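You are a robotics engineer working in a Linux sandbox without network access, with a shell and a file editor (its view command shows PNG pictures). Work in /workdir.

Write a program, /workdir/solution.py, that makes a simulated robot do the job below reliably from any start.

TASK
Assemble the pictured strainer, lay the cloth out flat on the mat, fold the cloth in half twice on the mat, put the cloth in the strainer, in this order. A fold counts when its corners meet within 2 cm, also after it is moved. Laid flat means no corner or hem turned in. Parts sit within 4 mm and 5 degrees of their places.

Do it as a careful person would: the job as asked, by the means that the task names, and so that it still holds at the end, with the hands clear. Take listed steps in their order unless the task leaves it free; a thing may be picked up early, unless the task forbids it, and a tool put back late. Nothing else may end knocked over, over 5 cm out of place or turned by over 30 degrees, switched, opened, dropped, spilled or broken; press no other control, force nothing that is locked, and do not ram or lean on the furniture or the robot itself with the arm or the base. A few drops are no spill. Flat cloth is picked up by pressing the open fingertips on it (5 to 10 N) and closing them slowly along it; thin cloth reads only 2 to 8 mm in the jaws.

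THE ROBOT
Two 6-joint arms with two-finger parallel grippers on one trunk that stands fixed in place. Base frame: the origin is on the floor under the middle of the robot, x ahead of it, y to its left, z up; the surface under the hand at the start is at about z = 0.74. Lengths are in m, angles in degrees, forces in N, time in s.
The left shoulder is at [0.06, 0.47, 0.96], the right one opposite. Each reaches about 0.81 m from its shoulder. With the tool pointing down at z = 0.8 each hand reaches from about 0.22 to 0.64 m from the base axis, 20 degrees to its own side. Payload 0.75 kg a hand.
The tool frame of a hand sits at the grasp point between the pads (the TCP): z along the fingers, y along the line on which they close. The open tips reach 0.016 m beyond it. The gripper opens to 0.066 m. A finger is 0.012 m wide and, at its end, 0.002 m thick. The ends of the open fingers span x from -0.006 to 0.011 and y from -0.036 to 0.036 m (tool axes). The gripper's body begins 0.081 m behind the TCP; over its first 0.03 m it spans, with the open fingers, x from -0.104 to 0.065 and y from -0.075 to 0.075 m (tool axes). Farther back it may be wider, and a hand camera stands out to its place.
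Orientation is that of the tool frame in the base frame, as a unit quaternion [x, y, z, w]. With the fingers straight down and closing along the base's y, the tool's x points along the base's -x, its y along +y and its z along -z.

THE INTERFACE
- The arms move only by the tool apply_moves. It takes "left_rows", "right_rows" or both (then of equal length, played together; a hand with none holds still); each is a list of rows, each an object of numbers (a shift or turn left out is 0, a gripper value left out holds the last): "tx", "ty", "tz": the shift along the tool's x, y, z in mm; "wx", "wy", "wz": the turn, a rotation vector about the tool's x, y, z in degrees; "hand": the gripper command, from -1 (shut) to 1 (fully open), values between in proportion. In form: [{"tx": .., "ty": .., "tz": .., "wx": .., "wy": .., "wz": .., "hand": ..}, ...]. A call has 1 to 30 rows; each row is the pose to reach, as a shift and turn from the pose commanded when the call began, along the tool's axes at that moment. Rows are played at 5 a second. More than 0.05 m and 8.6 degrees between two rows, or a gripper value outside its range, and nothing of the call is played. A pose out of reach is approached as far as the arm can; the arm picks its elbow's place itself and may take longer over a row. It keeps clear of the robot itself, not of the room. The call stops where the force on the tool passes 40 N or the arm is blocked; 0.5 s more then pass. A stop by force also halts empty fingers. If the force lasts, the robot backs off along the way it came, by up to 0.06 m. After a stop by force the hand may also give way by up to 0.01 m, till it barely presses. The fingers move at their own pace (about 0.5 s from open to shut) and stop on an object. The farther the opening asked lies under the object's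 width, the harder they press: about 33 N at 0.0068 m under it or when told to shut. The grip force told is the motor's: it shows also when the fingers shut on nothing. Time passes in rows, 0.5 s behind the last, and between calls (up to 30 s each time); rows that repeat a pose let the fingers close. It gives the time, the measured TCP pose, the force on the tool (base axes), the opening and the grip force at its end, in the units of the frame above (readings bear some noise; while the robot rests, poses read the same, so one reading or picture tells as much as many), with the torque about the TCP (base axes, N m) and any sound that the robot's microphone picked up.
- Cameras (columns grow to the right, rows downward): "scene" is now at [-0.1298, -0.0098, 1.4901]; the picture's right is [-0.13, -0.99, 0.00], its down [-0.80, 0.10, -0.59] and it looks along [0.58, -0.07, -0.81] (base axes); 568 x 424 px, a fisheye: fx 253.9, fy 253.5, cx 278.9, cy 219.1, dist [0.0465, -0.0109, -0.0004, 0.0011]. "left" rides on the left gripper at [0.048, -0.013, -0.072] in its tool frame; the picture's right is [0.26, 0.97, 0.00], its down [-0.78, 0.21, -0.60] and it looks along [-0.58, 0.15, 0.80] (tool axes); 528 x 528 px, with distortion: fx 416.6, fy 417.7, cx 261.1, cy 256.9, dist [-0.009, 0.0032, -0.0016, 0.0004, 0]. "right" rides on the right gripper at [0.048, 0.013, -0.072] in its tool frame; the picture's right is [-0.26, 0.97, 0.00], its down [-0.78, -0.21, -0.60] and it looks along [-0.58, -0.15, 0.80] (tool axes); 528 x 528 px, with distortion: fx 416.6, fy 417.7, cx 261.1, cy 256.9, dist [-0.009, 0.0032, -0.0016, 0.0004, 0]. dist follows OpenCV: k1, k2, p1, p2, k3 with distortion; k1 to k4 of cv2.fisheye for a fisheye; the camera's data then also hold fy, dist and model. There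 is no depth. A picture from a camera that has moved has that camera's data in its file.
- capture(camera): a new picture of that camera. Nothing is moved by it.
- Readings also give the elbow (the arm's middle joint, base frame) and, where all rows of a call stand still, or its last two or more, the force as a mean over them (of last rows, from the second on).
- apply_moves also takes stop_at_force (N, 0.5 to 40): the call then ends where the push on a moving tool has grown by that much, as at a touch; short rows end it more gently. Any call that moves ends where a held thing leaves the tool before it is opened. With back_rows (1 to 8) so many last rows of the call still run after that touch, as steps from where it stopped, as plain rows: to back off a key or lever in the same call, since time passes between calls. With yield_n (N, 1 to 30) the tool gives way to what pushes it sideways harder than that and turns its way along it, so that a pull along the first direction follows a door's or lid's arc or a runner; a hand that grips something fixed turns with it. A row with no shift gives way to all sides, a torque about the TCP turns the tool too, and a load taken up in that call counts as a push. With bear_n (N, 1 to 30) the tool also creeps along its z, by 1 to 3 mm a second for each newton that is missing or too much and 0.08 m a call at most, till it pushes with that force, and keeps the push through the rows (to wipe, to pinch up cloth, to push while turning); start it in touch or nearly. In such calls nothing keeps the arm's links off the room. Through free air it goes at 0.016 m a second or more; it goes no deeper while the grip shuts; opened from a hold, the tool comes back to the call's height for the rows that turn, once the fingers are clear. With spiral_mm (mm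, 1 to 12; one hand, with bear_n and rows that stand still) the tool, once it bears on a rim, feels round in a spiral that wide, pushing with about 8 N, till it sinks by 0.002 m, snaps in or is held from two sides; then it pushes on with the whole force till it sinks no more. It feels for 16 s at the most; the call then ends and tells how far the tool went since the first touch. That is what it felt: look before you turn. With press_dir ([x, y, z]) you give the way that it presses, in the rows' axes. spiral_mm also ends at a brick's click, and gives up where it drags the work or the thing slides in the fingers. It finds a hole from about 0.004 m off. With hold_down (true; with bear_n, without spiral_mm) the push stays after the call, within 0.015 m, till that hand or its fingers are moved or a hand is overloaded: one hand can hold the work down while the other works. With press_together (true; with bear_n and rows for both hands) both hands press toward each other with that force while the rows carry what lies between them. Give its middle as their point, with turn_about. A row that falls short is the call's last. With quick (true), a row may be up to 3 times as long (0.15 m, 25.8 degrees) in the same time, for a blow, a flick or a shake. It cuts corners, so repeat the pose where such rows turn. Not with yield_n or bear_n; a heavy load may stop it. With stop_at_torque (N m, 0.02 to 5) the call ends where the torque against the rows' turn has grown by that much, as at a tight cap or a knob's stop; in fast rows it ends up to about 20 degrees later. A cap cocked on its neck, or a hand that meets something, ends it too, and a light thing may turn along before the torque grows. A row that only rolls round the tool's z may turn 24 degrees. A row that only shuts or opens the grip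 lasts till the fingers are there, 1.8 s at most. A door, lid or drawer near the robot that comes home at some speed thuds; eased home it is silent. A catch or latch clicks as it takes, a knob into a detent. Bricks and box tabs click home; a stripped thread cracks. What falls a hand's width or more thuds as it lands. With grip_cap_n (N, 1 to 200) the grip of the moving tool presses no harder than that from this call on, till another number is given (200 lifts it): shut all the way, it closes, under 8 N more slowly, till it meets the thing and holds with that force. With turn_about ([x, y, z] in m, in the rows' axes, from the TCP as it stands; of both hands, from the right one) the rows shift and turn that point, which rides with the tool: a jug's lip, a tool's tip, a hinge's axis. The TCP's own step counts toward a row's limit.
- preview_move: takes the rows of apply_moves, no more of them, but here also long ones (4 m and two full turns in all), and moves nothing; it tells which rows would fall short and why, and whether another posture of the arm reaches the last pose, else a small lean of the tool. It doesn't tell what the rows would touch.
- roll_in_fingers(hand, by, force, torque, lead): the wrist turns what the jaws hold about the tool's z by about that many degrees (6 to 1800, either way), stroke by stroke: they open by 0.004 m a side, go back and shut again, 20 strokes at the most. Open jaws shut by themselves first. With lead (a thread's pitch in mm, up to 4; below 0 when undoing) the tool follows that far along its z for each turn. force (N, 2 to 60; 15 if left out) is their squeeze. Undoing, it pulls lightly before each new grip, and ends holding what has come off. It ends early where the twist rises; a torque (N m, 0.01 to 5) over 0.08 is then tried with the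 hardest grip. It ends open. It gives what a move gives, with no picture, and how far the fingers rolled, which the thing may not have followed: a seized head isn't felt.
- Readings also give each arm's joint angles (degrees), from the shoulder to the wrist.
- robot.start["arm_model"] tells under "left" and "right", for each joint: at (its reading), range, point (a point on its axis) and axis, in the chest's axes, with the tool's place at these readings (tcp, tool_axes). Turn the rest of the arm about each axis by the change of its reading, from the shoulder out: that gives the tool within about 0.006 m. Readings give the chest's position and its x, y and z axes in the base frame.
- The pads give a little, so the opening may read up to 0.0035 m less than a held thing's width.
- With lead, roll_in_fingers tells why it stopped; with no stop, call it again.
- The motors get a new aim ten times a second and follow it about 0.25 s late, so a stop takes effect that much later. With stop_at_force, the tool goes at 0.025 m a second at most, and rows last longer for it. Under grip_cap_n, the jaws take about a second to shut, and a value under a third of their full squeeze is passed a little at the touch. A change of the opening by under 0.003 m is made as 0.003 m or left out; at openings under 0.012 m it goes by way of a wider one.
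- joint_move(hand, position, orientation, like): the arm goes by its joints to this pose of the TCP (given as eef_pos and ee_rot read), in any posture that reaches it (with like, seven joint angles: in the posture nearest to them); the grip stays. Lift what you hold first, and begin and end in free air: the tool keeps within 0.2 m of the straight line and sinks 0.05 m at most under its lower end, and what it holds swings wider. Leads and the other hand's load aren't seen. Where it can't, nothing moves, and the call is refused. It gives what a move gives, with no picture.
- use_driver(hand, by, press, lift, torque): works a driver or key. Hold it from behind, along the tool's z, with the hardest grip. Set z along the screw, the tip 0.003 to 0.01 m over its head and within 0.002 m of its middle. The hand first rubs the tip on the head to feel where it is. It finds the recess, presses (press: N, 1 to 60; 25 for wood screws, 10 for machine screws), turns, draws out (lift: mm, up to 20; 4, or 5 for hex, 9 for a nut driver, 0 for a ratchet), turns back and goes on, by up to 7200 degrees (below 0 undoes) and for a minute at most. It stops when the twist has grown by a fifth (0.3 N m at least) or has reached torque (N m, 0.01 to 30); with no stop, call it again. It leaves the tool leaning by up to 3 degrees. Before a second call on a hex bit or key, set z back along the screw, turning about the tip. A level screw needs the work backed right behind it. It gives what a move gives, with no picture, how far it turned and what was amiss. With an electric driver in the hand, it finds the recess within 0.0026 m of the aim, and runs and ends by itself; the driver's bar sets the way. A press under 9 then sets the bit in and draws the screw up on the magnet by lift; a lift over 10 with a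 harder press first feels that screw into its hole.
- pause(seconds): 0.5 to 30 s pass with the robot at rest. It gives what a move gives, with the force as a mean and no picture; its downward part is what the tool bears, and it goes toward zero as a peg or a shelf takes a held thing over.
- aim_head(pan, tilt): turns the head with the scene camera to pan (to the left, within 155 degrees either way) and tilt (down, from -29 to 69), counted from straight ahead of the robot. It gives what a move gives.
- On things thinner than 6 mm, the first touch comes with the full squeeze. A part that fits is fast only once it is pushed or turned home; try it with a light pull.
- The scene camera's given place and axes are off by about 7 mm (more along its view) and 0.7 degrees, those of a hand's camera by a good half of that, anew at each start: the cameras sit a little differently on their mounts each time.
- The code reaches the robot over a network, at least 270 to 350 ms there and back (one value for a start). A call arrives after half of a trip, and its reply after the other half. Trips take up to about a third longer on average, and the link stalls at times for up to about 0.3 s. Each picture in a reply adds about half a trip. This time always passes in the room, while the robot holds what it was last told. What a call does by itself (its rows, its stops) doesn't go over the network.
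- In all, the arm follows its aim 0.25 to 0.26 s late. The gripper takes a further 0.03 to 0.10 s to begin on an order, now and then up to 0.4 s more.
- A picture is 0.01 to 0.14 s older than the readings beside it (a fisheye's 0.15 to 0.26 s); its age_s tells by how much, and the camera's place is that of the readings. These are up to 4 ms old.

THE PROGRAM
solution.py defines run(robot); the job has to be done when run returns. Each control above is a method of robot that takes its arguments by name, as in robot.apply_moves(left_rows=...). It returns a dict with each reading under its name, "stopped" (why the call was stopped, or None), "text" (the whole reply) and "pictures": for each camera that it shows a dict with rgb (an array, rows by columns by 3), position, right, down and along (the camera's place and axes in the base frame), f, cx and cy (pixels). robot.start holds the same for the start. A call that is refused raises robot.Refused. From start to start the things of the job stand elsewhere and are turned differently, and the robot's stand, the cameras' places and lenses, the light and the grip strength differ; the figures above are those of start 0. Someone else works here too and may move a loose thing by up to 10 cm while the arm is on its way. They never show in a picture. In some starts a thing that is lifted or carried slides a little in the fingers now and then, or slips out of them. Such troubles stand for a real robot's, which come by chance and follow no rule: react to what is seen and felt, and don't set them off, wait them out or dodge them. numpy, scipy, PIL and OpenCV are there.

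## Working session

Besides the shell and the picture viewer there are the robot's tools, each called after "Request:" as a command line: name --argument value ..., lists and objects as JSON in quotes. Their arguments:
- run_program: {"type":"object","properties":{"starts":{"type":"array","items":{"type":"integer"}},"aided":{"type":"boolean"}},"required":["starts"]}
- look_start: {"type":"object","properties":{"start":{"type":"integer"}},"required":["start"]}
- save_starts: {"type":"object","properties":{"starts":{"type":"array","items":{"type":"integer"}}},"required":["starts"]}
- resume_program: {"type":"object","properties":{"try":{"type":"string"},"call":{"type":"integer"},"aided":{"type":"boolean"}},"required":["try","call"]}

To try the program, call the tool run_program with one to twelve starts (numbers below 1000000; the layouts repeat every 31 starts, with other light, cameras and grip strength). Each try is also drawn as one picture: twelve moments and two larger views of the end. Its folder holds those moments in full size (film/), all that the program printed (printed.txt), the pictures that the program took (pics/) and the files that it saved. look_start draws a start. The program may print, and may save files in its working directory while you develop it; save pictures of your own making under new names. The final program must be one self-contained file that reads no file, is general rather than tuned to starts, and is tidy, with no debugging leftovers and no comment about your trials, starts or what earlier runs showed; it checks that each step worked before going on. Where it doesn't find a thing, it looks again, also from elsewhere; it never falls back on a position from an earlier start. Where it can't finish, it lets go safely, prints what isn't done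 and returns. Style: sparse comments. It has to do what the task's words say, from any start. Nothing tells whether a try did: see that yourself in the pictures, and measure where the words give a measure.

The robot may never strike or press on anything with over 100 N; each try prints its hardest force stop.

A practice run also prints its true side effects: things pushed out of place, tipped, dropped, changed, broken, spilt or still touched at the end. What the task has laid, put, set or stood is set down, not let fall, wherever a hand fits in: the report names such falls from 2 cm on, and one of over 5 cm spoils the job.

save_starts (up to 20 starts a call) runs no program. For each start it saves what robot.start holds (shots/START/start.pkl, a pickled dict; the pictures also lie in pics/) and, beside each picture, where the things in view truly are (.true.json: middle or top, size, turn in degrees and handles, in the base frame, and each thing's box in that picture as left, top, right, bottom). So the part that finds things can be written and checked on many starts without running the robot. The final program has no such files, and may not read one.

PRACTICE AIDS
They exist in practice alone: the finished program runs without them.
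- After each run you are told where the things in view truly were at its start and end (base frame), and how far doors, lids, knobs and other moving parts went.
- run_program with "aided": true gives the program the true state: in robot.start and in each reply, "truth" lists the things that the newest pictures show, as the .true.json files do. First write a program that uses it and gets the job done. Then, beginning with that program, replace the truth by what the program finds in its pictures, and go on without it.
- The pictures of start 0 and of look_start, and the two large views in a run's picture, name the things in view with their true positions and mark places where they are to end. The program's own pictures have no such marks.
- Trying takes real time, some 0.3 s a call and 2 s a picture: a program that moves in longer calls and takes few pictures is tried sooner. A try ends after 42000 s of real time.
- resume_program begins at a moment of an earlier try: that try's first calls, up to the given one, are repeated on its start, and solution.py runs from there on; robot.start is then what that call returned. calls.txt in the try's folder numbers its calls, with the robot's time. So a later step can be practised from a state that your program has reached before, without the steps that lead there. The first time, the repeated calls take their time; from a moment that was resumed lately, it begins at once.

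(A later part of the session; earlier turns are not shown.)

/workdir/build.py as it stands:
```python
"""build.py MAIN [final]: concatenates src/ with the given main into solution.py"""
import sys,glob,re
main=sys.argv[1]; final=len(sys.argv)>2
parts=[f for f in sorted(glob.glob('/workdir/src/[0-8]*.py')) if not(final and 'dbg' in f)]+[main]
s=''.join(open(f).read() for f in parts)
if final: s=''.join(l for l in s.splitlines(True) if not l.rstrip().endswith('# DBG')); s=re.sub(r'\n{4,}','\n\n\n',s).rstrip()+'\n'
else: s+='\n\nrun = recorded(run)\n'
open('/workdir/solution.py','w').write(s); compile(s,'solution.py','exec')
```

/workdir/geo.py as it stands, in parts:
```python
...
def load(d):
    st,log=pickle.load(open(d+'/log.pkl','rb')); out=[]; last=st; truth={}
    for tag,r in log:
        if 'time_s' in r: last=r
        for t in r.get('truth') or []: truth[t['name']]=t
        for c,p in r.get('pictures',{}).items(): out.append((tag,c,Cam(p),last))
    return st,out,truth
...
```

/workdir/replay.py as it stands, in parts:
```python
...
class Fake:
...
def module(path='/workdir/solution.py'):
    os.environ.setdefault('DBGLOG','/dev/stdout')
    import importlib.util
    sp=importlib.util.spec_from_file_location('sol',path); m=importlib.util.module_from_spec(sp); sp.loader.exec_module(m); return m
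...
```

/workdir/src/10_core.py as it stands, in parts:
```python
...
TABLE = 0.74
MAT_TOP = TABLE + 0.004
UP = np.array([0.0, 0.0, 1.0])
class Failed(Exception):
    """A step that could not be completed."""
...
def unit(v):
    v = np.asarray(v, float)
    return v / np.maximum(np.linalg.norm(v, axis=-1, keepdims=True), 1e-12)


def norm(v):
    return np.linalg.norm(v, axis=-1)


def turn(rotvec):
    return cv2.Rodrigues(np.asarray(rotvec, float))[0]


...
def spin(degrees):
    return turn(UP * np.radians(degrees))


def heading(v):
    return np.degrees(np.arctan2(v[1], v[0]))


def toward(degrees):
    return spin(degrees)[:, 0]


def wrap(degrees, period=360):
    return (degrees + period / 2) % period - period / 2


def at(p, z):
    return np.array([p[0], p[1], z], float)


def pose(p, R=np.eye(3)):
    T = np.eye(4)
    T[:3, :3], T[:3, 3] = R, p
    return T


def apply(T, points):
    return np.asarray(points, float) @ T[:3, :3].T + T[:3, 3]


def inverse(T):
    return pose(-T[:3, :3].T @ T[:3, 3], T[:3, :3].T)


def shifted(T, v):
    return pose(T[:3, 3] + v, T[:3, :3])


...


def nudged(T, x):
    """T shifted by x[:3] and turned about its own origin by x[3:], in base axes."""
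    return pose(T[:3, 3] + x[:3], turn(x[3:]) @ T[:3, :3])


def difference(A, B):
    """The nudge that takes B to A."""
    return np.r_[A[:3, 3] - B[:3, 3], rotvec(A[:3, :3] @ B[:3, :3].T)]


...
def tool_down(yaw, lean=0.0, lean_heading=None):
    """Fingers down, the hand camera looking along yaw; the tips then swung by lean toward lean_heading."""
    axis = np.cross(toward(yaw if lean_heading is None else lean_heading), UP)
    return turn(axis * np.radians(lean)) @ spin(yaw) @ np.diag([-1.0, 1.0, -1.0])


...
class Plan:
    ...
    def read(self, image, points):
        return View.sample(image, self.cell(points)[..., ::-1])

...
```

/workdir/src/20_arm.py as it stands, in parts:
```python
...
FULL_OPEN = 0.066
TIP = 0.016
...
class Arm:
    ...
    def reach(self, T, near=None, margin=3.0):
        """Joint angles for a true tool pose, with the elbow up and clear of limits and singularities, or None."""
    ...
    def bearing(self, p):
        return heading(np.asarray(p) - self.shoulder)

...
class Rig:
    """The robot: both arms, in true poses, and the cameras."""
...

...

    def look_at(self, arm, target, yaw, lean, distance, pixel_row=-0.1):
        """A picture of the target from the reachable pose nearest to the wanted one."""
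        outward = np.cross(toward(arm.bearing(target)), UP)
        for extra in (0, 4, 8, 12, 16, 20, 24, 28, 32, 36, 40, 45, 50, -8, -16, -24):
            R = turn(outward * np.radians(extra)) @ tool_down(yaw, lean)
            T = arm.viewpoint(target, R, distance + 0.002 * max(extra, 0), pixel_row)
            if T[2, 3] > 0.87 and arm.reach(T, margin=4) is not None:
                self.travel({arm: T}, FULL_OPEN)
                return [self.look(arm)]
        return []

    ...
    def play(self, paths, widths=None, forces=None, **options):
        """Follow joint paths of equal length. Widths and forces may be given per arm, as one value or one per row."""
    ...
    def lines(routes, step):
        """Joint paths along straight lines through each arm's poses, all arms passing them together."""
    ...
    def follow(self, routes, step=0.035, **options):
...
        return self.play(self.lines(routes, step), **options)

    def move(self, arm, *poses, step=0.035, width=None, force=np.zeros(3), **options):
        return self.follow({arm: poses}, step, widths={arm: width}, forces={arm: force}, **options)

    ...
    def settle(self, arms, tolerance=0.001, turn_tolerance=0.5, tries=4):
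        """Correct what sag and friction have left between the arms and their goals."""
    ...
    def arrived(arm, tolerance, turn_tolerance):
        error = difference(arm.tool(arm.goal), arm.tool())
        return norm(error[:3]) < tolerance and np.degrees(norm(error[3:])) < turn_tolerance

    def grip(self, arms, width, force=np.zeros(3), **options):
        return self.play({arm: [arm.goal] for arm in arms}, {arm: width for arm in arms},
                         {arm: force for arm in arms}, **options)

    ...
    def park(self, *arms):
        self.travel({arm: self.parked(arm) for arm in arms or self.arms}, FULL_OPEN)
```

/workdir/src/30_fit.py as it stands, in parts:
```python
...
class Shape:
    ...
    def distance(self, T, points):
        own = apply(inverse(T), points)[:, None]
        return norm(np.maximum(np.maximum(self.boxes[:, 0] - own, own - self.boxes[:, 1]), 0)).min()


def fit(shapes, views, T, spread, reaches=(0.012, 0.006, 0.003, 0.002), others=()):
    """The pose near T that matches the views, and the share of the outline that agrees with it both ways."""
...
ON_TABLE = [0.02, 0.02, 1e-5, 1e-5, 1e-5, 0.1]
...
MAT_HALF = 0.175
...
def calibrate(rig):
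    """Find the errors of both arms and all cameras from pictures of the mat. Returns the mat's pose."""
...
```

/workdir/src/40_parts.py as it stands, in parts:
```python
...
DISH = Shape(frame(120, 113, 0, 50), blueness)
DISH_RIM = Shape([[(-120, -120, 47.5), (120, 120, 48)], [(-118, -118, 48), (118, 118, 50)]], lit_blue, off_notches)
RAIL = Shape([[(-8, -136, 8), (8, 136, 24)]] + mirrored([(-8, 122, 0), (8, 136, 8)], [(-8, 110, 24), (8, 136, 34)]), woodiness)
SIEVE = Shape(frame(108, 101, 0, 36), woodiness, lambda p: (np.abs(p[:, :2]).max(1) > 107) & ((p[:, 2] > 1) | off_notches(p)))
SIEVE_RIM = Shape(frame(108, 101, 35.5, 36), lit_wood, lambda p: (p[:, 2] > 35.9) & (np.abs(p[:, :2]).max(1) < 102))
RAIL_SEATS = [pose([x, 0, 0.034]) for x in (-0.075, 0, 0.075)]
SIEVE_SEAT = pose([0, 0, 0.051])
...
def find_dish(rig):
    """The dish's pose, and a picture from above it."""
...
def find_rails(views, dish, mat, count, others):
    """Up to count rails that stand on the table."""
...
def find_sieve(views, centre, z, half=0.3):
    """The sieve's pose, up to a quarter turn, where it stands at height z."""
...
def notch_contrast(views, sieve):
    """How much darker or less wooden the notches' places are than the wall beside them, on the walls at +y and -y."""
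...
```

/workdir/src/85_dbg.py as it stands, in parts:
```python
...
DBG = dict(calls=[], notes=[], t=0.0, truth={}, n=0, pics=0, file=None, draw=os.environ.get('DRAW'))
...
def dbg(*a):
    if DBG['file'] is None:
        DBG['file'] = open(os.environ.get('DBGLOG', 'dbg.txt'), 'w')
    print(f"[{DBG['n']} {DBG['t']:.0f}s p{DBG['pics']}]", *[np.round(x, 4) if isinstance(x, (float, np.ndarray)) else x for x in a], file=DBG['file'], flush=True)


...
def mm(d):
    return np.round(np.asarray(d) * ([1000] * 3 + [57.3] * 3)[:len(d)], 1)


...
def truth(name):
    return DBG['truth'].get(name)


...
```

```bash
cd /workdir && python3 - <<'E'
p='src/20_arm.py'; s=open(p).read()
s=s.replace('''        for arm in routes:
            arm.bias = arm.bias * 0.5
        return self.play(self.lines(routes, step), **options)
''','''        for arm, route in routes.items():
            arm.bias = arm.bias * np.exp(-norm(route[-1][:3, 3] - arm.tool(arm.goal)[:3, 3]) / 0.1)
        return self.play(self.lines(routes, step), **options)
''')
s=s.replace('''    def look_at(self''','''    def rise(self, arm, height, width=None):
        """Straight up, drawing in toward the shoulder if the arm would not reach."""
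        T = arm.tool(arm.goal)
        for inward in np.arange(0, 0.2, 0.01):
            goal = shifted(T, UP * height - toward(arm.bearing(T[:3, 3])) * inward)
            if arm.reach(goal, arm.goal) is not None:
                return self.move(arm, goal, step=0.025, width=width)

    def look_at(self''')
open(p,'w').write(s)
p='src/10_core.py'; s=open(p).read()
s=s.replace('''def nudged(T, x):''','''def backed(T, distance):
    return shifted(T, -T[:3, 2] * distance)


def nudged(T, x):''')
open(p,'w').write(s)
E
cat > src/50_assembly.py <<'E'


# ---------------------------------------------------------------- assembling

IN_HAND = np.r_[0.004, 0.008, 0.003, np.radians([4, 12, 2])]
NEAR_SEAT = np.r_[0.004, 0.004, 0.004, np.radians([1.5, 3, 1.5])]


def finger_points(opening):
    return np.array([[x * (0.006 + 0.15 * back), side * (opening / 2 + outer * (0.002 + 0.42 * back)), TIP - back]
                     for back in np.arange(0, 0.07, 0.004) for side in (1, -1) for x in (1, -1) for outer in (0, 1)])


def plan_grasp(arm, middle, looks, thickness, depth, rolls, obstacles):
    """The most upright reachable tool pose astride a bar that keeps the fingers off the obstacles, and its opening."""
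    best = np.inf, None, None
    for look, roll, pitch in itertools.product(looks, rolls, range(-24, 25, 6)):
        cost = abs(roll) / 8 + abs(pitch) / 12
        R = turn(toward(look) * np.radians(roll)) @ tool_down(look, pitch)
        T = pose(middle + R[:, 2] * (depth - TIP), R)
        if cost > best[0] or any(arm.reach(S, margin=4) is None for S in (T, shifted(T, UP * 0.07), backed(T, 0.09))):
            continue
        opening = thickness * (np.cos(np.radians(roll)) + abs(np.sin(np.radians(roll)))) + 0.012
        room = min([1] + [shape.distance(S, apply(T, finger_points(opening))) for shape, S in obstacles])
        cost += 700 * max(0, 0.004 - room) + abs(arm.reach(T)[5]) / 10
        if cost < best[0]:
            best = cost, T, opening
    if best[1] is None:
        raise Failed(f'a part lies out of the {arm.name} arm\'s reach')
    return best[1:]


def offset(shape, A, B):
    return norm(apply(A, shape.points) - apply(B, shape.points)).max()


class Assembly:
    def __init__(self, rig, mat):
        self.rig, self.mat = rig, mat
        self.dish = None
        self.filled = []
        self.loose = []
        self.side_yaws = [-62, -92]

    def fixed(self):
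        return [(DISH, self.dish)] + [(RAIL, self.dish @ seat) for seat in self.filled]

    def stand_by(self):
        self.rig.travel({self.rig.left: pose([0.3, self.mat[1, 3] + 0.2, 1.0], tool_down(-65, 10))}, FULL_OPEN)

    def side_views(self, target):
        """The left hand's pictures from two sides of the dish, whose pose they renew."""
        self.side_yaws.reverse()
        views = sum((self.rig.look_at(self.rig.left, target, yaw, 15, 0.37, 0) for yaw in self.side_yaws), [])
        dish, agree = fit([DISH_RIM], views, self.dish, ON_TABLE, (0.008, 0.004, 0.002), self.fixed()[1:])
        dbg('side dish', len(views), agree, mm(difference(dish, self.dish)))  # DBG
        if agree > 0.25:
            self.dish = dish
        return views

    def close_on(self, arm, grasp, opening, widths):
        """Go down to the grasp and shut; if the jaws do not hold what they should, come back up."""
        rig = self.rig
        rig.move(arm, backed(grasp, 0.035), width=opening)
        rig.settle([arm], 0.0012, 0.7, 3)
        if rig.move(arm, grasp, step=0.012) and (rig.settle([arm], 0.0015, 0.7, 2) or rig.arrived(arm, 0.005, 2)):
            dbg('at grasp', mm(difference(arm.tool(), grasp)), arm.width, opening)  # DBG
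            rig.grip([arm], 0)
            dbg('gripped', arm.width, arm.grip_force, mm(difference(arm.tool(), grasp)))  # DBG
            if widths[0] < arm.width < widths[1]:
                return True
            rig.grip([arm], opening)
        rig.move(arm, backed(grasp, 0.09))
        return False

    def let_go(self, arm, opening):
        self.rig.grip([arm], opening)
        self.rig.move(arm, backed(arm.tool(arm.goal), 0.04), step=0.015)
        self.rig.rise(arm, 0.07, FULL_OPEN)

    def measure_held(self, shapes, held, target):
        """The held part's pose in the right hand, or None if it is not seen there."""
        views, tool = self.side_views(target), self.rig.right.tool()
        best = 0, None
        for slide, tilt in itertools.product((0, -0.02, 0.02), (0, -0.12, 0.12)):
            guess = tool @ pose([slide, 0, 0], turn([0, tilt, 0])) @ held
            part, agree = fit(shapes, views, guess, IN_HAND, others=self.fixed())
            best = max(best, (agree, part), key=lambda b: b[0])
            if agree > 0.6:
                break
        dbg('held', best[0], best[1] is not None and mm(difference(best[1], tool @ held)))  # DBG
        return inverse(tool) @ best[1] if best[0] > 0.3 else None

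    def lower_into(self, shapes, held, seat, stops):
        """Bring the held part over its seat, stop at the given heights to line it up, and ease it in."""
        rig, arm = self.rig, self.rig.right
        for _ in range(5):
            hover = shifted(self.dish @ seat, UP * stops[0]) @ inverse(held)
            if not rig.move(arm, hover, step=0.03) or arm.width < 0.003:
                return False
            measured = self.measure_held(shapes, held, (self.dish @ seat)[:3, 3] + UP * 0.03)
            if measured is None:
                continue
            change, held = offset(shapes[0], held, measured), measured
            if change > 0.015:
                continue
            goal = self.dish @ seat @ inverse(held)
            for height in stops[1:]:
                rig.move(arm, shifted(goal, UP * height), step=0.008)
                rig.settle([arm], 0.0009, 0.35, 4)
                dbg('stop', height, mm(difference(arm.tool(), goal)))  # DBG
            if self.ease_in(goal):
                return True
            rig.rise(arm, stops[0])
        rig.move(arm, shifted(self.dish @ seat, UP * 0.008) @ inverse(held), step=0.008)
        return False

    def ease_in(self, goal):
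        rig, arm = self.rig, self.rig.right
        rig.move(arm, goal, step=0.003, force=-2 * UP)
        for size in (0.7, 1.2, None):
            dbg('eased', mm(difference(arm.tool(), goal)))  # DBG
            if arm.tool()[2, 3] - goal[2, 3] < 0.002:
                return True
            if size is None or rig.stopped:
                return False
            wiggles = [(4, 0, 0), (0, 0, 0), (-4, 0, 0), (0, 0, 0), (0, 3, 2), (0, 0, 0), (0, -3, -2), (0, 0, 0)]
            rig.move(arm, *(nudged(goal, size * np.array([x / 1000, y / 1000, 0, 0, 0, np.radians(a)])) for x, y, a in wiggles),
                     step=0.003, force=-2 * UP)

    def inspect(self, shapes, seat):
        """Where the released part is seen (None if not near its seat), and whether it sits in the seat."""
        views = self.side_views((self.dish @ seat)[:3, 3] + UP * 0.02)
        part, agree = fit(shapes, views, self.dish @ seat, NEAR_SEAT, others=self.fixed())
        dbg('inspect', agree, mm(difference(part, self.dish @ seat)), offset(shapes[0], part, self.dish @ seat))  # DBG
        return (part, offset(shapes[0], part, self.dish @ seat) < 0.0035) if agree > 0.35 else (None, False)

    # ------------------------------------------------------------ rails

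    def survey(self):
        rig = self.rig
        rig.park()
        self.dish, views = find_dish(rig)
        for yaw, shift in ((-90, 0.0), (90, 0.05)):
            views += rig.look_at(rig.right, [0.65, self.dish[1, 3] + shift, TABLE], yaw, -15, 0.42, -0.2)
        self.loose = find_rails(views, self.dish, self.mat, 3 - len(self.filled), self.fixed())
        self.loose.sort(key=lambda T: T[0, 3])
        dbg('true rails', [(t['centre'], t['yaw']) for t in truth('bearer rail') or []])  # DBG

    def take_rail(self, rail, spread):
        """Pick the rail up; returns its pose in the hand, or None."""
        rig, arm = self.rig, self.rig.right
        obstacles = self.fixed() + [(RAIL, T) for T in self.loose]

        def plan(rail):
            look = wrap(heading(rail[:, 0]), 180) - 90
            return plan_grasp(arm, apply(rail, [0, 0, 0.016]), [look], 0.016, 0.0085, range(-44, 45, 4), obstacles)

        rig.travel({arm: backed(plan(rail)[0], 0.09)}, FULL_OPEN)
        seen, agree = fit([RAIL], [rig.look(arm)], rail, spread, (0.008, 0.004, 0.002), obstacles)
        dbg('rail again', agree, mm(difference(seen, rail)))  # DBG
        if agree < 0.4:
            return None
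        grasp, opening = plan(seen)
        dbg('grasp', grasp[:3, 3], grasp[:3, 2], opening)  # DBG
        if not self.close_on(arm, grasp, opening, (0.011, 0.025)):
            return None
        held = inverse(arm.tool()) @ seen
        if arm.width < 0.017:
            across = held[:3, 0] * np.sign(held[1, 0])
            R = turn(unit(np.cross(across, [0, 1, 0])) * np.arccos(np.clip(across[1], -1, 1))) @ held[:3, :3]
            held = pose(apply(held, [0, 0, 0.016]) * [1, 0, 1] - R[:, 2] * 0.016, R)
        rig.rise(arm, TABLE + 0.072 - seen[2, 3])
        return held

    def place_rail(self, seat):
        rig, rail = self.rig, None
        for _ in range(8):
            spread = NEAR_SEAT
            if rail is None:
                if not self.loose:
                    self.survey()
                if not self.loose:
                    continue
                rail, spread = self.loose.pop(0), ON_TABLE
            self.stand_by()
            held, rail = self.take_rail(rail, spread), None
            if held is not None:
                self.lower_into([RAIL], held, seat, (0.034, 0.019, 0.011))
                self.let_go(rig.right, 0.03)
                rail, done = self.inspect([RAIL], seat)
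                if done:
                    self.filled.append(seat)
                    return
            if rail is None:
                self.loose = []
        raise Failed('a rail could not be set into its notches')

    # ------------------------------------------------------------ sieve

    def ground(self, p):
        return MAT_TOP if np.abs(apply(inverse(self.mat), p)[:2]).max() < MAT_HALF else TABLE

    def sight_sieve(self, arm, place, distance=0.36):
        for _ in range(2):
            views = self.rig.look_at(arm, at(place, 0.776), arm.bearing(place), -18, distance, -0.2)
            sieve = find_sieve(views, place, self.ground(place)) if views else None
            if sieve is None or norm(sieve[:2, 3] - place[:2]) < 0.06:
                break
            place = sieve[:3, 3]
        return sieve

    def notch_side(self, sieve):
        """The sieve's pose with the notched walls on its y axis."""
        options, views = [sieve, sieve @ pose([0, 0, 0], spin(90))], []
        for yaw in (45, 80, 15):
            look = yaw + heading(sieve[:, 0])
            views += self.rig.look_at(self.rig.left, sieve[:3, 3] - toward(look) * 0.08, look, 12, 0.33, 0)
            contrasts = [notch_contrast(views, T) for T in options]
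            dbg('notches', len(views), contrasts)  # DBG
            if abs(contrasts[0] - contrasts[1]) > 0.15:
                break
        return options[int(np.argmax(contrasts))]

    def take_sieve(self, arm, sieve, wall):
        """Grip the middle of a wall (its heading from the sieve's x); returns the sieve's pose in the hand, or None."""
        def plan(sieve):
            looks = heading(sieve[:, 0]) + wall + np.array([90, -90])
            return plan_grasp(arm, apply(sieve, toward(wall) * 0.1045 + UP * 0.026), looks, 0.012, 0.01, [0], [])

        self.rig.travel({arm: backed(plan(sieve)[0], 0.1)}, FULL_OPEN)
        seen, agree = fit([SIEVE_RIM], [self.rig.look(arm)], sieve, ON_TABLE, (0.006, 0.003, 0.002))
        dbg('sieve again', agree, mm(difference(seen, sieve)))  # DBG
        if agree > 0.4 and self.close_on(arm, *plan(seen), (0.003, 0.011)):
            return inverse(arm.tool()) @ seen

    def fetch_sieve(self, place):
        """The left hand stands the sieve on the mat, where the right hand reaches it, with its notches along y."""
        rig, arm = self.rig, self.rig.left
        for shift in (0.33, 0.1, 0.5):
            sieve = self.sight_sieve(arm, self.mat[:3, 3] + [-0.06, shift, 0], 0.42)
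            if sieve is not None:
                break
        else:
            return False
        sieve = self.notch_side(sieve)
        rig.rise(arm, 0.06)
        if norm(apply(sieve, [0, 0.1, 0]) - arm.shoulder) > norm(apply(sieve, [0, -0.1, 0]) - arm.shoulder) or sieve[1, 1] < -0.8:
            sieve = sieve @ pose([0, 0, 0], spin(180))
        held = self.take_sieve(arm, sieve, 90)
        if held is None:
            return False
        start, high = arm.tool(arm.goal) @ held, MAT_TOP + 0.035
        clear = at([place[0, 3], self.mat[1, 3] + 0.03], high)
        turns = [pose(clear, spin(a)) for a in np.linspace(heading(start[:, 0]), heading(place[:, 0]), 5)]
        route = [shifted(start, UP * 0.04)] + turns + [shifted(place, UP * 0.035)]
        carried = rig.move(arm, *(T @ inverse(held) for T in route), step=0.025)
        dbg('carried', carried, arm.width, mm(difference(arm.tool(), arm.tool(arm.goal))))  # DBG
        rig.look()  # DBG
        if carried:
            rig.move(arm, place @ inverse(held), step=0.007, force=-2 * UP)
        self.let_go(arm, 0.026)
        return carried

    def place_sieve(self):
        rig, arm = self.rig, self.rig.right
        middle = self.mat[:3, 3]
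        place = pose([middle[0] - 0.065, np.clip(0, middle[1] - 0.05, middle[1] + 0.05), MAT_TOP], self.dish[:3, :3])
        sieve = None
        for _ in range(8):
            if sieve is None:
                rig.park()
                if not self.fetch_sieve(place):
                    continue
                rig.park(rig.left)
                sieve = self.sight_sieve(arm, place[:3, 3])
                if sieve is None:
                    continue
            else:
                self.stand_by()
            held, sieve = self.take_sieve(arm, sieve, 180), None
            if held is None:
                continue
            rig.rise(arm, TABLE + 0.095 - (arm.tool() @ held)[2, 3])
            self.lower_into([SIEVE, SIEVE_RIM], held, SIEVE_SEAT, (0.04, 0.021, 0.010))
            self.let_go(arm, 0.024)
            sieve, done = self.inspect([SIEVE, SIEVE_RIM], SIEVE_SEAT)
            if done:
                return
        raise Failed('the sieve could not be set on the rails')


def assemble(rig, mat):
    """Returns the sieve's pose."""
    work = Assembly(rig, mat)
    for seat in RAIL_SEATS:
        work.place_rail(seat)
    work.place_sieve()
    rig.park()
    return work.dish @ SIEVE_SEAT
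E
cat > exp/e2.py <<'E'


def run(robot):
    rig = Rig(robot)
    mat = calibrate(rig)
    try:
        assemble(rig, mat)
    except Failed as e:
        dbg('FAILED', e, traceback.format_exc()); print('FAILED', e)
    rig.look()
E
python3 build.py exp/e2.py && cat > t3.py <<'E'
import sys,pickle,os,numpy as np,replay,time,json,glob
os.environ['DBGLOG']='/dev/null'
m=replay.module()
f=replay.Fake('runs/007_start0'); rig=m.Rig(f)
# offline reach check of the assembly poses on the saved layouts
class R(m.Rig):
    def travel(s,g,w=None):
        for a,T in g.items():
            assert a.reach(T,margin=0) is not None,'travel'
            s.T=T
    def look(s,a=None): return s.T
rig=R(f)
for s in range(16):
    things={}
    for fn in glob.glob(f'shots/{s}/pics/*.true.json'):
        d=json.load(open(fn)); d=d if isinstance(d,list) else d.get('things',d)
        for t in d: things[(t['name'],tuple(t.get('centre',t.get('top'))))]=t
    T=list(things.values())
    mats=[t for t in T if t['name']=='mat']
    if not mats: continue
    my=mats[0]['top'][1]
    dish=m.pose([.398,my-.325,.74])
    rails=sorted([m.pose(m.at(t['centre'],.74),m.spin(m.wrap(t['yaw']+90,180))) for t in T if t['name']=='bearer rail'],key=lambda T:T[0,3])
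    out=[]
    for i,r in enumerate(rails):
        t0=time.time()
        ob=[(m.DISH,dish)]+[(m.RAIL,x) for x in rails[i+1:]]
        g,o=m.plan_grasp(rig.right,m.apply(r,[0,0,.016]),[m.wrap(m.heading(r[:,0]),180)-90],.016,.0085,range(-44,45,4),ob)
        room=min(sh.distance(S,m.apply(g,m.finger_points(o))) for sh,S in ob)
        out.append((np.degrees(np.arcsin(g[:2,2])).round().tolist(),round(room*1000,1),round(time.time()-t0,1)))
    print(s,my,out)
for my in (-.05,0,.05,.1):
    for x in (.323,.473):
        for yaw in (-62,-92):
            v=rig.look_at(rig.left,np.array([x,my-.325,.804]),yaw,15,.37,0)
            print(my,x,yaw,v and ((v[0]@rig.left.mount)[:3,3].round(3),v[0][:3,3].round(3),v[0][:3,2].round(2)))
    for yaw,sh in((-90,0),(90,.05)):
        v=rig.look_at(rig.right,[.65,my-.325+sh,.74],yaw,-15,.42,-.2); print('  survey',v and (v[0][:3,3].round(3),v[0][:3,2].round(2)))
for y in (.25,.45):
    for look in (45,80,15):
        v=rig.look_at(rig.left,np.array([.385,y,.74])-m.toward(look)*.08,look,12,.33,0); print('notch',y,look,v and (v[0][:3,3].round(3),v[0][:3,2].round(2)))
E
python3 t3.py
```

```text
0 -0.05 [([0.0, 0.0], np.float64(14.7), 0.1), ([23.0, 8.0], np.float64(94.1), 0.0), ([36.0, -2.0], np.float64(163.7), 0.0)]
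1 0.1 [([0.0, 0.0], np.float64(4.6), 0.1), ([8.0, 1.0], np.float64(47.2), 0.0), ([28.0, 1.0], np.float64(127.5), 0.0)]
2 0.05 [([0.0, 0.0], np.float64(6.5), 0.1), ([0.0, 0.0], np.float64(45.7), 0.1), ([20.0, 11.0], np.float64(102.4), 0.0)]
3 -0.05 [([-8.0, -0.0], np.float64(5.0), 0.1), ([0.0, 0.0], np.float64(45.3), 0.1), ([16.0, -0.0], np.float64(113.1), 0.0)]
4 0.05 [([-12.0, -0.0], np.float64(4.6), 0.2), ([0.0, 0.0], np.float64(43.7), 0.1), ([19.0, 5.0], np.float64(121.8), 0.0)]
5 -0.05 [([-4.0, -0.0], np.float64(4.7), 0.1), ([0.0, 0.0], np.float64(36.8), 0.1), ([20.0, 2.0], np.float64(126.5), 0.0)]
6 -0.05 [([-4.0, -0.0], np.float64(3.4), 0.1), ([0.0, 0.0], np.float64(42.1), 0.1), ([16.0, -1.0], np.float64(102.9), 0.0)]
7 -0.05 [([0.0, 0.0], np.float64(4.4), 0.1), ([0.0, 0.0], np.float64(6.1), 0.1), ([6.0, 11.0], np.float64(84.6), 0.0)]
8 -0.05 [([-8.0, -0.0], np.float64(4.0), 0.1), ([0.0, 0.0], np.float64(39.0), 0.1), ([12.0, 2.0], np.float64(100.7), 0.0)]
9 0.0 [([-20.0, 1.0], np.float64(4.9), 0.3), ([0.0, 0.0], np.float64(43.2), 0.1), ([16.0, 0.0], np.float64(100.2), 0.0)]
10 -0.05 [([-4.0, -0.0], np.float64(3.7), 0.1), ([0.0, 0.0], np.float64(55.0), 0.0), ([20.0, 5.0], np.float64(135.3), 0.0)]
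11 0.05 [([-12.0, 0.0], np.float64(4.4), 0.2), ([0.0, 0.0], np.float64(39.1), 0.1), ([12.0, 5.0], np.float64(97.7), 0.0)]
12 0.05 [([0.0, 0.0], np.float64(7.1), 0.1), ([0.0, 0.0], np.float64(10.2), 0.0), ([8.0, 6.0], np.float64(81.2), 0.0)]
13 0.05 [([0.0, 0.0], np.float64(8.9), 0.1), ([12.0, 6.0], np.float64(39.9), 0.0), ([31.0, 9.0], np.float64(139.8), 0.0)]
14 0.05 [([0.0, 0.0], np.float64(12.9), 0.1), ([0.0, 0.0], np.float64(14.1), 0.1), ([12.0, 7.0], np.float64(82.4), 0.0)]
15 0.0 [([0.0, 0.0], np.float64(4.2), 0.1), ([0.0, 0.0], np.float64(3.1), 0.1), ([4.0, 6.0], np.float64(83.5), 0.0)]
-0.05 0.323 -62 (array([ 0.115, -0.094,  0.986]), array([ 0.16 , -0.156,  0.943]), array([ 0.18, -0.41, -0.89]))
-0.05 0.323 -92 (array([ 0.265, -0.049,  1.002]), array([ 0.278, -0.122,  0.954]), array([ 0.03, -0.38, -0.92]))
-0.05 0.473 -62 (array([ 0.249, -0.081,  0.962]), array([ 0.297, -0.144,  0.925]), array([ 0.23, -0.46, -0.86]))
-0.05 0.473 -92 (array([ 0.397, -0.014,  0.963]), array([ 0.414, -0.092,  0.926]), array([ 0.1 , -0.49, -0.87]))
  survey (array([ 0.586, -0.344,  1.099]), array([ 0.26,  0.3 , -0.92]))
  survey (array([ 0.569, -0.381,  1.076]), array([ 0.13, -0.23, -0.97]))
0 0.323 -62 (array([ 0.132, -0.082,  1.021]), array([ 0.175, -0.137,  0.968]), array([ 0.14, -0.29, -0.95]))
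0 0.323 -92 (array([ 0.271, -0.019,  1.02 ]), array([ 0.282, -0.089,  0.967]), array([ 0.01, -0.32, -0.95]))
0 0.473 -62 (array([ 0.268, -0.065,  1.002]), array([ 0.314, -0.123,  0.955]), array([ 0.18, -0.35, -0.92]))
0 0.473 -92 (array([0.403, 0.018, 0.985]), array([ 0.418, -0.057,  0.942]), array([ 0.08, -0.43, -0.9 ]))
  survey (array([ 0.588, -0.302,  1.1  ]), array([ 0.26,  0.32, -0.91]))
  survey (array([ 0.546, -0.344,  1.075]), array([ 0.19, -0.2 , -0.96]))
0.05 0.323 -62 (array([ 0.14 , -0.052,  1.036]), array([ 0.183, -0.103,  0.978]), array([ 0.12, -0.23, -0.97]))
0.05 0.323 -92 (array([0.277, 0.01 , 1.036]), array([ 0.287, -0.056,  0.978]), array([-0.01, -0.26, -0.97]))
0.05 0.473 -62 (array([ 0.279, -0.033,  1.02 ]), array([ 0.323, -0.088,  0.967]), array([ 0.15, -0.29, -0.95]))
0.05 0.473 -92 (array([0.41 , 0.049, 1.004]), array([ 0.424, -0.023,  0.956]), array([ 0.06, -0.37, -0.93]))
  survey (array([ 0.59, -0.26,  1.1 ]), array([ 0.25,  0.34, -0.91]))
  survey (array([ 0.548, -0.299,  1.075]), array([ 0.19, -0.18, -0.97]))
0.1 0.323 -62 (array([ 0.14 , -0.002,  1.036]), array([ 0.183, -0.053,  0.978]), array([ 0.12, -0.23, -0.97]))
0.1 0.323 -92 (array([0.277, 0.06 , 1.036]), array([ 0.287, -0.006,  0.978]), array([-0.01, -0.26, -0.97]))
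0.1 0.473 -62 (array([ 0.29 , -0.002,  1.036]), array([ 0.333, -0.053,  0.978]), array([ 0.12, -0.23, -0.97]))
0.1 0.473 -92 (array([0.417, 0.079, 1.021]), array([0.43 , 0.01 , 0.968]), array([ 0.03, -0.32, -0.95]))
  survey (array([ 0.568, -0.226,  1.105]), array([ 0.3 ,  0.38, -0.87]))
  survey (array([ 0.527, -0.266,  1.072]), array([ 0.24, -0.14, -0.96]))
notch 0.25 45 (array([0.229, 0.041, 0.899]), array([ 0.15,  0.15, -0.98]))
notch 0.25 80 (array([ 0.359, -0.006,  0.927]), array([ 0.14,  0.11, -0.98]))
notch 0.25 15 (array([0.145, 0.147, 0.899]), array([ 0.2 ,  0.05, -0.98]))
notch 0.45 45 (array([0.229, 0.241, 0.899]), array([ 0.15,  0.15, -0.98]))
notch 0.45 80 (array([0.377, 0.189, 0.899]), array([ 0.04,  0.2 , -0.98]))
notch 0.45 15 (array([0.145, 0.347, 0.899]), array([ 0.2 ,  0.05, -0.98]))
```

Request:
run_program --starts '[0,1,2,3,4,5,6,7,8,9,10,11]' --aided true

```text
start 0: the program ran to its end; ended at 223 s after 132 calls; force stops 0; side effects: strain rail1 is still touched; picture: runs/008_start0/film.png
truly, at the start (base frame, m): bearer rail middle [0.568, -0.399, 0.757], turned -91.0 degrees; bearer rail middle [0.756, -0.447, 0.757], turned -93.0 degrees; bearer rail middle [0.659, -0.173, 0.757], turned -86.0 degrees; strainer middle [0.387, 0.274, 0.758], turned -86.0 degrees; cloth middle [0.605, 0.208, 0.757], its own corners [[0.647, 0.301, 0.741], [0.632, 0.202, 0.741], [0.604, 0.084, 0.748], [0.618, 0.283, 0.747]], 27% lying open; mat top [0.453, -0.05, 0.744], turned 90.0 degrees; strain sieve top [0.387, 0.274, 0.751], turned -86.0 degrees; stoneware dish middle [0.398, -0.375, 0.765], turned -90.0 degrees
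truly, at the end (base frame, m): bearer rail middle [0.323, -0.376, 0.791], turned -90.0 degrees; bearer rail middle [0.756, -0.45, 0.819], turned -93.0 degrees; bearer rail middle [0.398, -0.376, 0.791], turned -90.0 degrees; strainer middle [0.387, 0.274, 0.758], turned -86.0 degrees; cloth middle [0.605, 0.208, 0.757], its own corners [[0.647, 0.301, 0.741], [0.632, 0.202, 0.741], [0.604, 0.084, 0.748], [0.618, 0.283, 0.747]], 27% lying open; mat top [0.453, -0.05, 0.744], turned 90.0 degrees; strain sieve top [0.387, 0.274, 0.751], turned -86.0 degrees; dried quince jar middle [0.834, -0.472, 0.805], turned -99.0 degrees; rosehip jar middle [0.858, -0.592, 0.796], turned -106.0 degrees; stoneware dish middle [0.398, -0.375, 0.765], turned -90.0 degrees; leaflet middle [0.813, -0.045, 0.873], turned -88.0 degrees
FAILED the right arm does not reach its way

start 1: the program ran to its end; ended at 1355 s after 911 calls; force stops 0; side effects: none; picture: runs/008_start1/film.png
truly, at the start (base frame, m): bearer rail middle [0.558, -0.252, 0.757], turned -96.0 degrees; bearer rail middle [0.716, -0.315, 0.757], turned -87.0 degrees; bearer rail middle [0.633, -0.25, 0.757], turned -81.0 degrees; strainer middle [0.381, 0.395, 0.758], turned -84.0 degrees; cloth middle [0.584, 0.402, 0.755], its own corners [[0.677, 0.468, 0.742], [0.644, 0.372, 0.741], [0.53, 0.336, 0.741], [0.572, 0.469, 0.774]], 31% lying open; mat top [0.453, 0.1, 0.744], turned 90.0 degrees; strain sieve top [0.381, 0.395, 0.751], turned -84.0 degrees
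truly, at the end (base frame, m): bearer rail middle [0.324, -0.225, 0.791], turned -90.0 degrees; bearer rail middle [0.473, -0.226, 0.791], turned -90.0 degrees; bearer rail middle [0.398, -0.225, 0.791], turned -90.0 degrees; strainer middle [0.396, -0.225, 0.816], turned -180.0 degrees; cloth middle [0.584, 0.402, 0.755], its own corners [[0.677, 0.468, 0.742], [0.644, 0.372, 0.741], [0.53, 0.336, 0.741], [0.572, 0.469, 0.774]], 31% lying open; mat top [0.453, 0.1, 0.744], turned 90.0 degrees; strain sieve top [0.396, -0.225, 0.809], turned -180.0 degrees; stoneware dish middle [0.398, -0.225, 0.765], turned -90.0 degrees
FAILED the sieve could not be set on the rails

start 2: the program ran to its end; ended at 327 s after 202 calls; force stops 0; side effects: none; picture: runs/008_start2/film.png
truly, at the start (base frame, m): bearer rail middle [0.565, -0.299, 0.757], turned -91.0 degrees; bearer rail middle [0.603, -0.27, 0.757], turned -90.0 degrees; bearer rail middle [0.685, -0.237, 0.757], turned -92.0 degrees; strainer middle [0.386, 0.444, 0.758], turned -179.0 degrees; cloth middle [0.571, 0.336, 0.757], its own corners [[0.643, 0.421, 0.741], [0.642, 0.331, 0.744], [0.532, 0.228, 0.742], [0.58, 0.382, 0.762]], 27% lying open; mat top [0.453, 0.05, 0.744], turned 90.0 degrees; strain sieve top [0.386, 0.444, 0.751], turned -179.0 degrees; stoneware dish middle [0.398, -0.275, 0.765], turned -90.0 degrees; leaflet middle [0.794, 0.161, 0.873], turned -94.0 degrees
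truly, at the end (base frame, m): bearer rail middle [0.323, -0.275, 0.791], turned -90.0 degrees; bearer rail middle [0.397, -0.276, 0.791], turned -90.0 degrees; bearer rail middle [0.473, -0.276, 0.791], turned -90.0 degrees; strainer middle [0.397, -0.276, 0.809], turned 90.0 degrees; cloth middle [0.571, 0.336, 0.757], its own corners [[0.643, 0.421, 0.741], [0.642, 0.331, 0.744], [0.532, 0.228, 0.742], [0.58, 0.382, 0.762]], 27% lying open; mat top [0.453, 0.05, 0.744], turned 90.0 degrees; strain sieve top [0.397, -0.276, 0.802], turned -90.0 degrees; stoneware dish middle [0.398, -0.275, 0.765], turned -90.0 degrees

start 3: the program ran to its end; ended at 327 s after 194 calls; force stops 0; side effects: none; picture: runs/008_start3/film.png
truly, at the start (base frame, m): bearer rail middle [0.552, -0.363, 0.757], turned -89.0 degrees; bearer rail middle [0.601, -0.381, 0.757], turned -90.0 degrees; bearer rail middle [0.692, -0.368, 0.757], turned -91.0 degrees; strainer middle [0.378, 0.307, 0.758], turned 7.0 degrees; cloth middle [0.599, 0.244, 0.757], its own corners [[0.668, 0.329, 0.741], [0.64, 0.242, 0.741], [0.576, 0.154, 0.741], [0.602, 0.232, 0.781]], 29% lying open; mat top [0.453, -0.05, 0.744], turned 90.0 degrees; strain sieve top [0.378, 0.307, 0.751], turned 7.0 degrees
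truly, at the end (base frame, m): bearer rail middle [0.323, -0.375, 0.791], turned -90.0 degrees; bearer rail middle [0.397, -0.375, 0.791], turned -90.0 degrees; bearer rail middle [0.473, -0.375, 0.791], turned -90.0 degrees; strainer middle [0.398, -0.374, 0.809], turned -90.0 degrees; cloth middle [0.599, 0.244, 0.757], its own corners [[0.668, 0.329, 0.741], [0.64, 0.242, 0.741], [0.576, 0.154, 0.741], [0.602, 0.232, 0.781]], 29% lying open; mat top [0.453, -0.05, 0.744], turned 90.0 degrees; strain sieve top [0.398, -0.374, 0.802], turned -90.0 degrees; stoneware dish middle [0.398, -0.375, 0.765], turned -90.0 degrees

start 4: the program ran to its end; ended at 457 s after 300 calls; force stops 0; side effects: none; picture: runs/008_start4/film.png
truly, at the start (base frame, m): bearer rail middle [0.549, -0.298, 0.757], turned -89.0 degrees; bearer rail middle [0.6, -0.284, 0.757], turned -87.0 degrees; bearer rail middle [0.706, -0.346, 0.757], turned -76.0 degrees; strainer middle [0.381, 0.453, 0.758], turned 7.0 degrees; cloth middle [0.604, 0.359, 0.758], its own corners [[0.682, 0.435, 0.741], [0.678, 0.334, 0.741], [0.567, 0.3, 0.741], [0.618, 0.408, 0.765]], 28% lying open; mat top [0.453, 0.05, 0.744], turned 90.0 degrees; strain sieve top [0.381, 0.453, 0.751], turned 7.0 degrees; stoneware dish middle [0.398, -0.275, 0.765], turned -90.0 degrees; leaflet middle [0.728, 0.028, 0.873], turned -90.0 degrees
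truly, at the end (base frame, m): bearer rail middle [0.323, -0.274, 0.791], turned -90.0 degrees; bearer rail middle [0.398, -0.275, 0.791], turned -90.0 degrees; bearer rail middle [0.473, -0.276, 0.791], turned -90.0 degrees; strainer middle [0.397, -0.276, 0.809], turned -90.0 degrees; cloth middle [0.604, 0.359, 0.758], its own corners [[0.682, 0.435, 0.741], [0.678, 0.334, 0.741], [0.567, 0.3, 0.741], [0.618, 0.408, 0.765]], 28% lying open; mat top [0.453, 0.05, 0.744], turned 90.0 degrees; strain sieve top [0.397, -0.276, 0.802], turned -90.0 degrees; stoneware dish middle [0.398, -0.275, 0.765], turned -90.0 degrees

start 5: the program ran to its end; ended at 324 s after 187 calls; force stops 0; side effects: none; picture: runs/008_start5/film.png
truly, at the start (base frame, m): bearer rail middle [0.554, -0.361, 0.757], turned -89.0 degrees; bearer rail middle [0.635, -0.387, 0.757], turned -93.0 degrees; bearer rail middle [0.71, -0.41, 0.757], turned 96.0 degrees; strainer middle [0.372, 0.295, 0.758], turned -94.0 degrees; cloth middle [0.617, 0.239, 0.763], its own corners [[0.661, 0.328, 0.741], [0.643, 0.229, 0.741], [0.601, 0.123, 0.746], [0.646, 0.312, 0.765]], 22% lying open; mat top [0.453, -0.05, 0.744], turned 90.0 degrees; strain sieve top [0.372, 0.295, 0.751], turned -94.0 degrees; stoneware dish middle [0.398, -0.375, 0.765], turned -90.0 degrees
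truly, at the end (base frame, m): bearer rail middle [0.323, -0.374, 0.791], turned -90.0 degrees; bearer rail middle [0.398, -0.374, 0.791], turned -90.0 degrees; bearer rail middle [0.472, -0.375, 0.791], turned 90.0 degrees; strainer middle [0.399, -0.375, 0.809], turned -90.0 degrees; cloth middle [0.617, 0.239, 0.763], its own corners [[0.661, 0.328, 0.741], [0.643, 0.229, 0.741], [0.601, 0.123, 0.746], [0.646, 0.312, 0.765]], 22% lying open; mat top [0.453, -0.05, 0.744], turned 90.0 degrees; strain sieve top [0.399, -0.375, 0.802], turned -90.0 degrees; stoneware dish middle [0.398, -0.375, 0.765], turned -90.0 degrees

start 6: the program ran to its end; ended at 405 s after 249 calls; force stops 0; side effects: none; picture: runs/008_start6/film.png
truly, at the start (base frame, m): bearer rail middle [0.553, -0.373, 0.757], turned -87.0 degrees; bearer rail middle [0.603, -0.385, 0.757], turned -89.0 degrees; bearer rail middle [0.682, -0.332, 0.757], turned -92.0 degrees; strainer middle [0.375, 0.323, 0.758], turned 84.0 degrees; cloth middle [0.613, 0.262, 0.758], its own corners [[0.685, 0.328, 0.741], [0.648, 0.24, 0.741], [0.573, 0.196, 0.749], [0.603, 0.341, 0.757]], 23% lying open; mat top [0.453, -0.05, 0.744], turned 90.0 degrees; strain sieve top [0.375, 0.323, 0.751], turned 84.0 degrees; stoneware dish middle [0.398, -0.375, 0.765], turned -90.0 degrees
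truly, at the end (base frame, m): bearer rail middle [0.323, -0.374, 0.791], turned -90.0 degrees; bearer rail middle [0.398, -0.375, 0.791], turned -90.0 degrees; bearer rail middle [0.473, -0.376, 0.791], turned -90.0 degrees; strainer middle [0.398, -0.376, 0.809], turned 90.0 degrees; cloth middle [0.613, 0.262, 0.758], its own corners [[0.685, 0.328, 0.741], [0.648, 0.24, 0.741], [0.573, 0.196, 0.749], [0.603, 0.341, 0.757]], 23% lying open; mat top [0.453, -0.05, 0.744], turned 90.0 degrees; strain sieve top [0.398, -0.376, 0.802], turned -90.0 degrees; stoneware dish middle [0.398, -0.375, 0.765], turned -90.0 degrees

start 7: the program ran to its end; ended at 280 s after 163 calls; force stops 0; side effects: none; picture: runs/008_start7/film.png
truly, at the start (base frame, m): bearer rail middle [0.557, -0.435, 0.757], turned -92.0 degrees; bearer rail middle [0.603, -0.37, 0.757], turned -90.0 degrees; bearer rail middle [0.653, -0.29, 0.757], turned -98.0 degrees; strainer middle [0.385, 0.282, 0.758], turned -84.0 degrees; cloth middle [0.596, 0.262, 0.756], its own corners [[0.646, 0.353, 0.741], [0.627, 0.245, 0.741], [0.562, 0.154, 0.741], [0.618, 0.323, 0.742]], 25% lying open; mat top [0.453, -0.05, 0.744], turned 90.0 degrees; strain sieve top [0.385, 0.282, 0.751], turned -84.0 degrees; stoneware dish middle [0.398, -0.375, 0.765], turned -90.0 degrees
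truly, at the end (base frame, m): bearer rail middle [0.325, -0.374, 0.794], turned -90.0 degrees; bearer rail middle [0.397, -0.376, 0.794], turned -90.0 degrees; bearer rail middle [0.653, -0.29, 0.757], turned -98.0 degrees; strainer middle [0.385, 0.282, 0.758], turned -84.0 degrees; cloth middle [0.596, 0.262, 0.756], its own corners [[0.646, 0.353, 0.741], [0.627, 0.245, 0.741], [0.562, 0.154, 0.741], [0.618, 0.323, 0.742]], 25% lying open; mat top [0.453, -0.05, 0.744], turned 90.0 degrees; strain sieve top [0.385, 0.282, 0.751], turned -84.0 degrees; stoneware dish middle [0.398, -0.375, 0.765], turned -90.0 degrees
FAILED the dish was not found

start 8: the program ran to its end; ended at 368 s after 231 calls; force stops 0; side effects: none; picture: runs/008_start8/film.png
truly, at the start (base frame, m): bearer rail middle [0.551, -0.399, 0.757], turned -88.0 degrees; bearer rail middle [0.601, -0.373, 0.757], turned -92.0 degrees; bearer rail middle [0.677, -0.373, 0.757], turned -80.0 degrees; strainer middle [0.381, 0.253, 0.758], turned -94.0 degrees; cloth middle [0.566, 0.271, 0.756], its own corners [[0.646, 0.341, 0.741], [0.645, 0.252, 0.747], [0.518, 0.185, 0.741], [0.494, 0.319, 0.783]], 31% lying open; mat top [0.453, -0.05, 0.744], turned 90.0 degrees; strain sieve top [0.381, 0.253, 0.751], turned -94.0 degrees; stoneware dish middle [0.398, -0.375, 0.765], turned -90.0 degrees
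truly, at the end (base frame, m): bearer rail middle [0.321, -0.374, 0.791], turned -90.0 degrees; bearer rail middle [0.396, -0.374, 0.791], turned -90.0 degrees; bearer rail middle [0.472, -0.375, 0.791], turned -90.0 degrees; strainer middle [0.397, -0.375, 0.809], turned -90.0 degrees; cloth middle [0.564, 0.267, 0.754], its own corners [[0.646, 0.341, 0.741], [0.645, 0.252, 0.747], [0.518, 0.185, 0.741], [0.442, 0.252, 0.741]], 35% lying open; mat top [0.453, -0.05, 0.744], turned 90.0 degrees; strain sieve top [0.397, -0.375, 0.802], turned -90.0 degrees; stoneware dish middle [0.397, -0.375, 0.765], turned -90.0 degrees

start 9: the program ran to its end; ended at 455 s after 295 calls; force stops 0; side effects: none; picture: runs/008_start9/film.png
truly, at the start (base frame, m): bearer rail middle [0.545, -0.376, 0.757], turned -92.0 degrees; bearer rail middle [0.601, -0.354, 0.757], turned -83.0 degrees; bearer rail middle [0.679, -0.311, 0.757], turned 91.0 degrees; strainer middle [0.392, 0.32, 0.758], turned -93.0 degrees; cloth middle [0.601, 0.298, 0.757], its own corners [[0.647, 0.389, 0.741], [0.63, 0.29, 0.741], [0.591, 0.186, 0.766], [0.613, 0.357, 0.742]], 27% lying open; mat top [0.453, 0.0, 0.744], turned 90.0 degrees; strain sieve top [0.392, 0.32, 0.751], turned -93.0 degrees
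truly, at the end (base frame, m): bearer rail middle [0.32, -0.324, 0.791], turned -91.0 degrees; bearer rail middle [0.395, -0.325, 0.791], turned -91.0 degrees; bearer rail middle [0.47, -0.327, 0.791], turned 89.0 degrees; strainer middle [0.394, -0.325, 0.809], turned -91.0 degrees; cloth middle [0.601, 0.298, 0.757], its own corners [[0.647, 0.389, 0.741], [0.63, 0.29, 0.741], [0.591, 0.186, 0.766], [0.613, 0.357, 0.742]], 27% lying open; mat top [0.453, 0.0, 0.744], turned 90.0 degrees; strain sieve top [0.394, -0.325, 0.802], turned -91.0 degrees; stoneware dish middle [0.395, -0.325, 0.765], turned -91.0 degrees

start 10: the program ran to its end; ended at 385 s after 242 calls; force stops 0; side effects: none; picture: runs/008_start10/film.png
truly, at the start (base frame, m): bearer rail middle [0.553, -0.378, 0.757], turned -89.0 degrees; bearer rail middle [0.626, -0.403, 0.757], turned -81.0 degrees; bearer rail middle [0.718, -0.412, 0.757], turned 87.0 degrees; strainer middle [0.389, 0.314, 0.758], turned 0.0 degrees; cloth middle [0.626, 0.264, 0.758], its own corners [[0.682, 0.347, 0.741], [0.649, 0.247, 0.741], [0.588, 0.17, 0.761], [0.64, 0.342, 0.743]], 25% lying open; mat top [0.453, -0.05, 0.744], turned 90.0 degrees; strain sieve top [0.389, 0.314, 0.751], turned 0.0 degrees
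truly, at the end (base frame, m): bearer rail middle [0.323, -0.375, 0.791], turned -90.0 degrees; bearer rail middle [0.588, -0.411, 0.748], turned -80.0 degrees; bearer rail middle [0.718, -0.412, 0.757], turned 87.0 degrees; strainer middle [0.389, 0.314, 0.758], turned 0.0 degrees; cloth middle [0.626, 0.264, 0.758], its own corners [[0.682, 0.347, 0.741], [0.649, 0.247, 0.741], [0.588, 0.17, 0.761], [0.64, 0.342, 0.743]], 25% lying open; mat top [0.453, -0.05, 0.744], turned 90.0 degrees; strain sieve top [0.389, 0.314, 0.751], turned 0.0 degrees; stoneware dish middle [0.398, -0.375, 0.765], turned -90.0 degrees
FAILED the dish was not found

start 11: the program ran to its end; ended at 1204 s after 817 calls; force stops 0; side effects: none; picture: runs/008_start11/film.png
truly, at the start (base frame, m): bearer rail middle [0.549, -0.353, 0.757], turned 88.0 degrees; bearer rail middle [0.602, -0.261, 0.757], turned -95.0 degrees; bearer rail middle [0.673, -0.314, 0.757], turned -93.0 degrees; strainer middle [0.38, 0.384, 0.758], turned -85.0 degrees; cloth middle [0.59, 0.355, 0.762], its own corners [[0.643, 0.438, 0.741], [0.619, 0.343, 0.741], [0.57, 0.251, 0.743], [0.612, 0.408, 0.742]], 23% lying open; mat top [0.453, 0.05, 0.744], turned 90.0 degrees; strain sieve top [0.38, 0.384, 0.751], turned -85.0 degrees; stoneware dish middle [0.398, -0.275, 0.765], turned -90.0 degrees
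truly, at the end (base frame, m): bearer rail middle [0.324, -0.273, 0.791], turned 90.0 degrees; bearer rail middle [0.398, -0.276, 0.791], turned -90.0 degrees; bearer rail middle [0.473, -0.276, 0.791], turned -90.0 degrees; strainer middle [0.403, -0.273, 0.821], turned 180.0 degrees; cloth middle [0.59, 0.355, 0.762], its own corners [[0.643, 0.438, 0.741], [0.619, 0.343, 0.741], [0.57, 0.251, 0.743], [0.612, 0.408, 0.742]], 23% lying open; mat top [0.453, 0.05, 0.744], turned 90.0 degrees; strain sieve top [0.403, -0.273, 0.814], turned 180.0 degrees; stoneware dish middle [0.398, -0.275, 0.765], turned -90.0 degrees
FAILED the sieve could not be set on the rails
```

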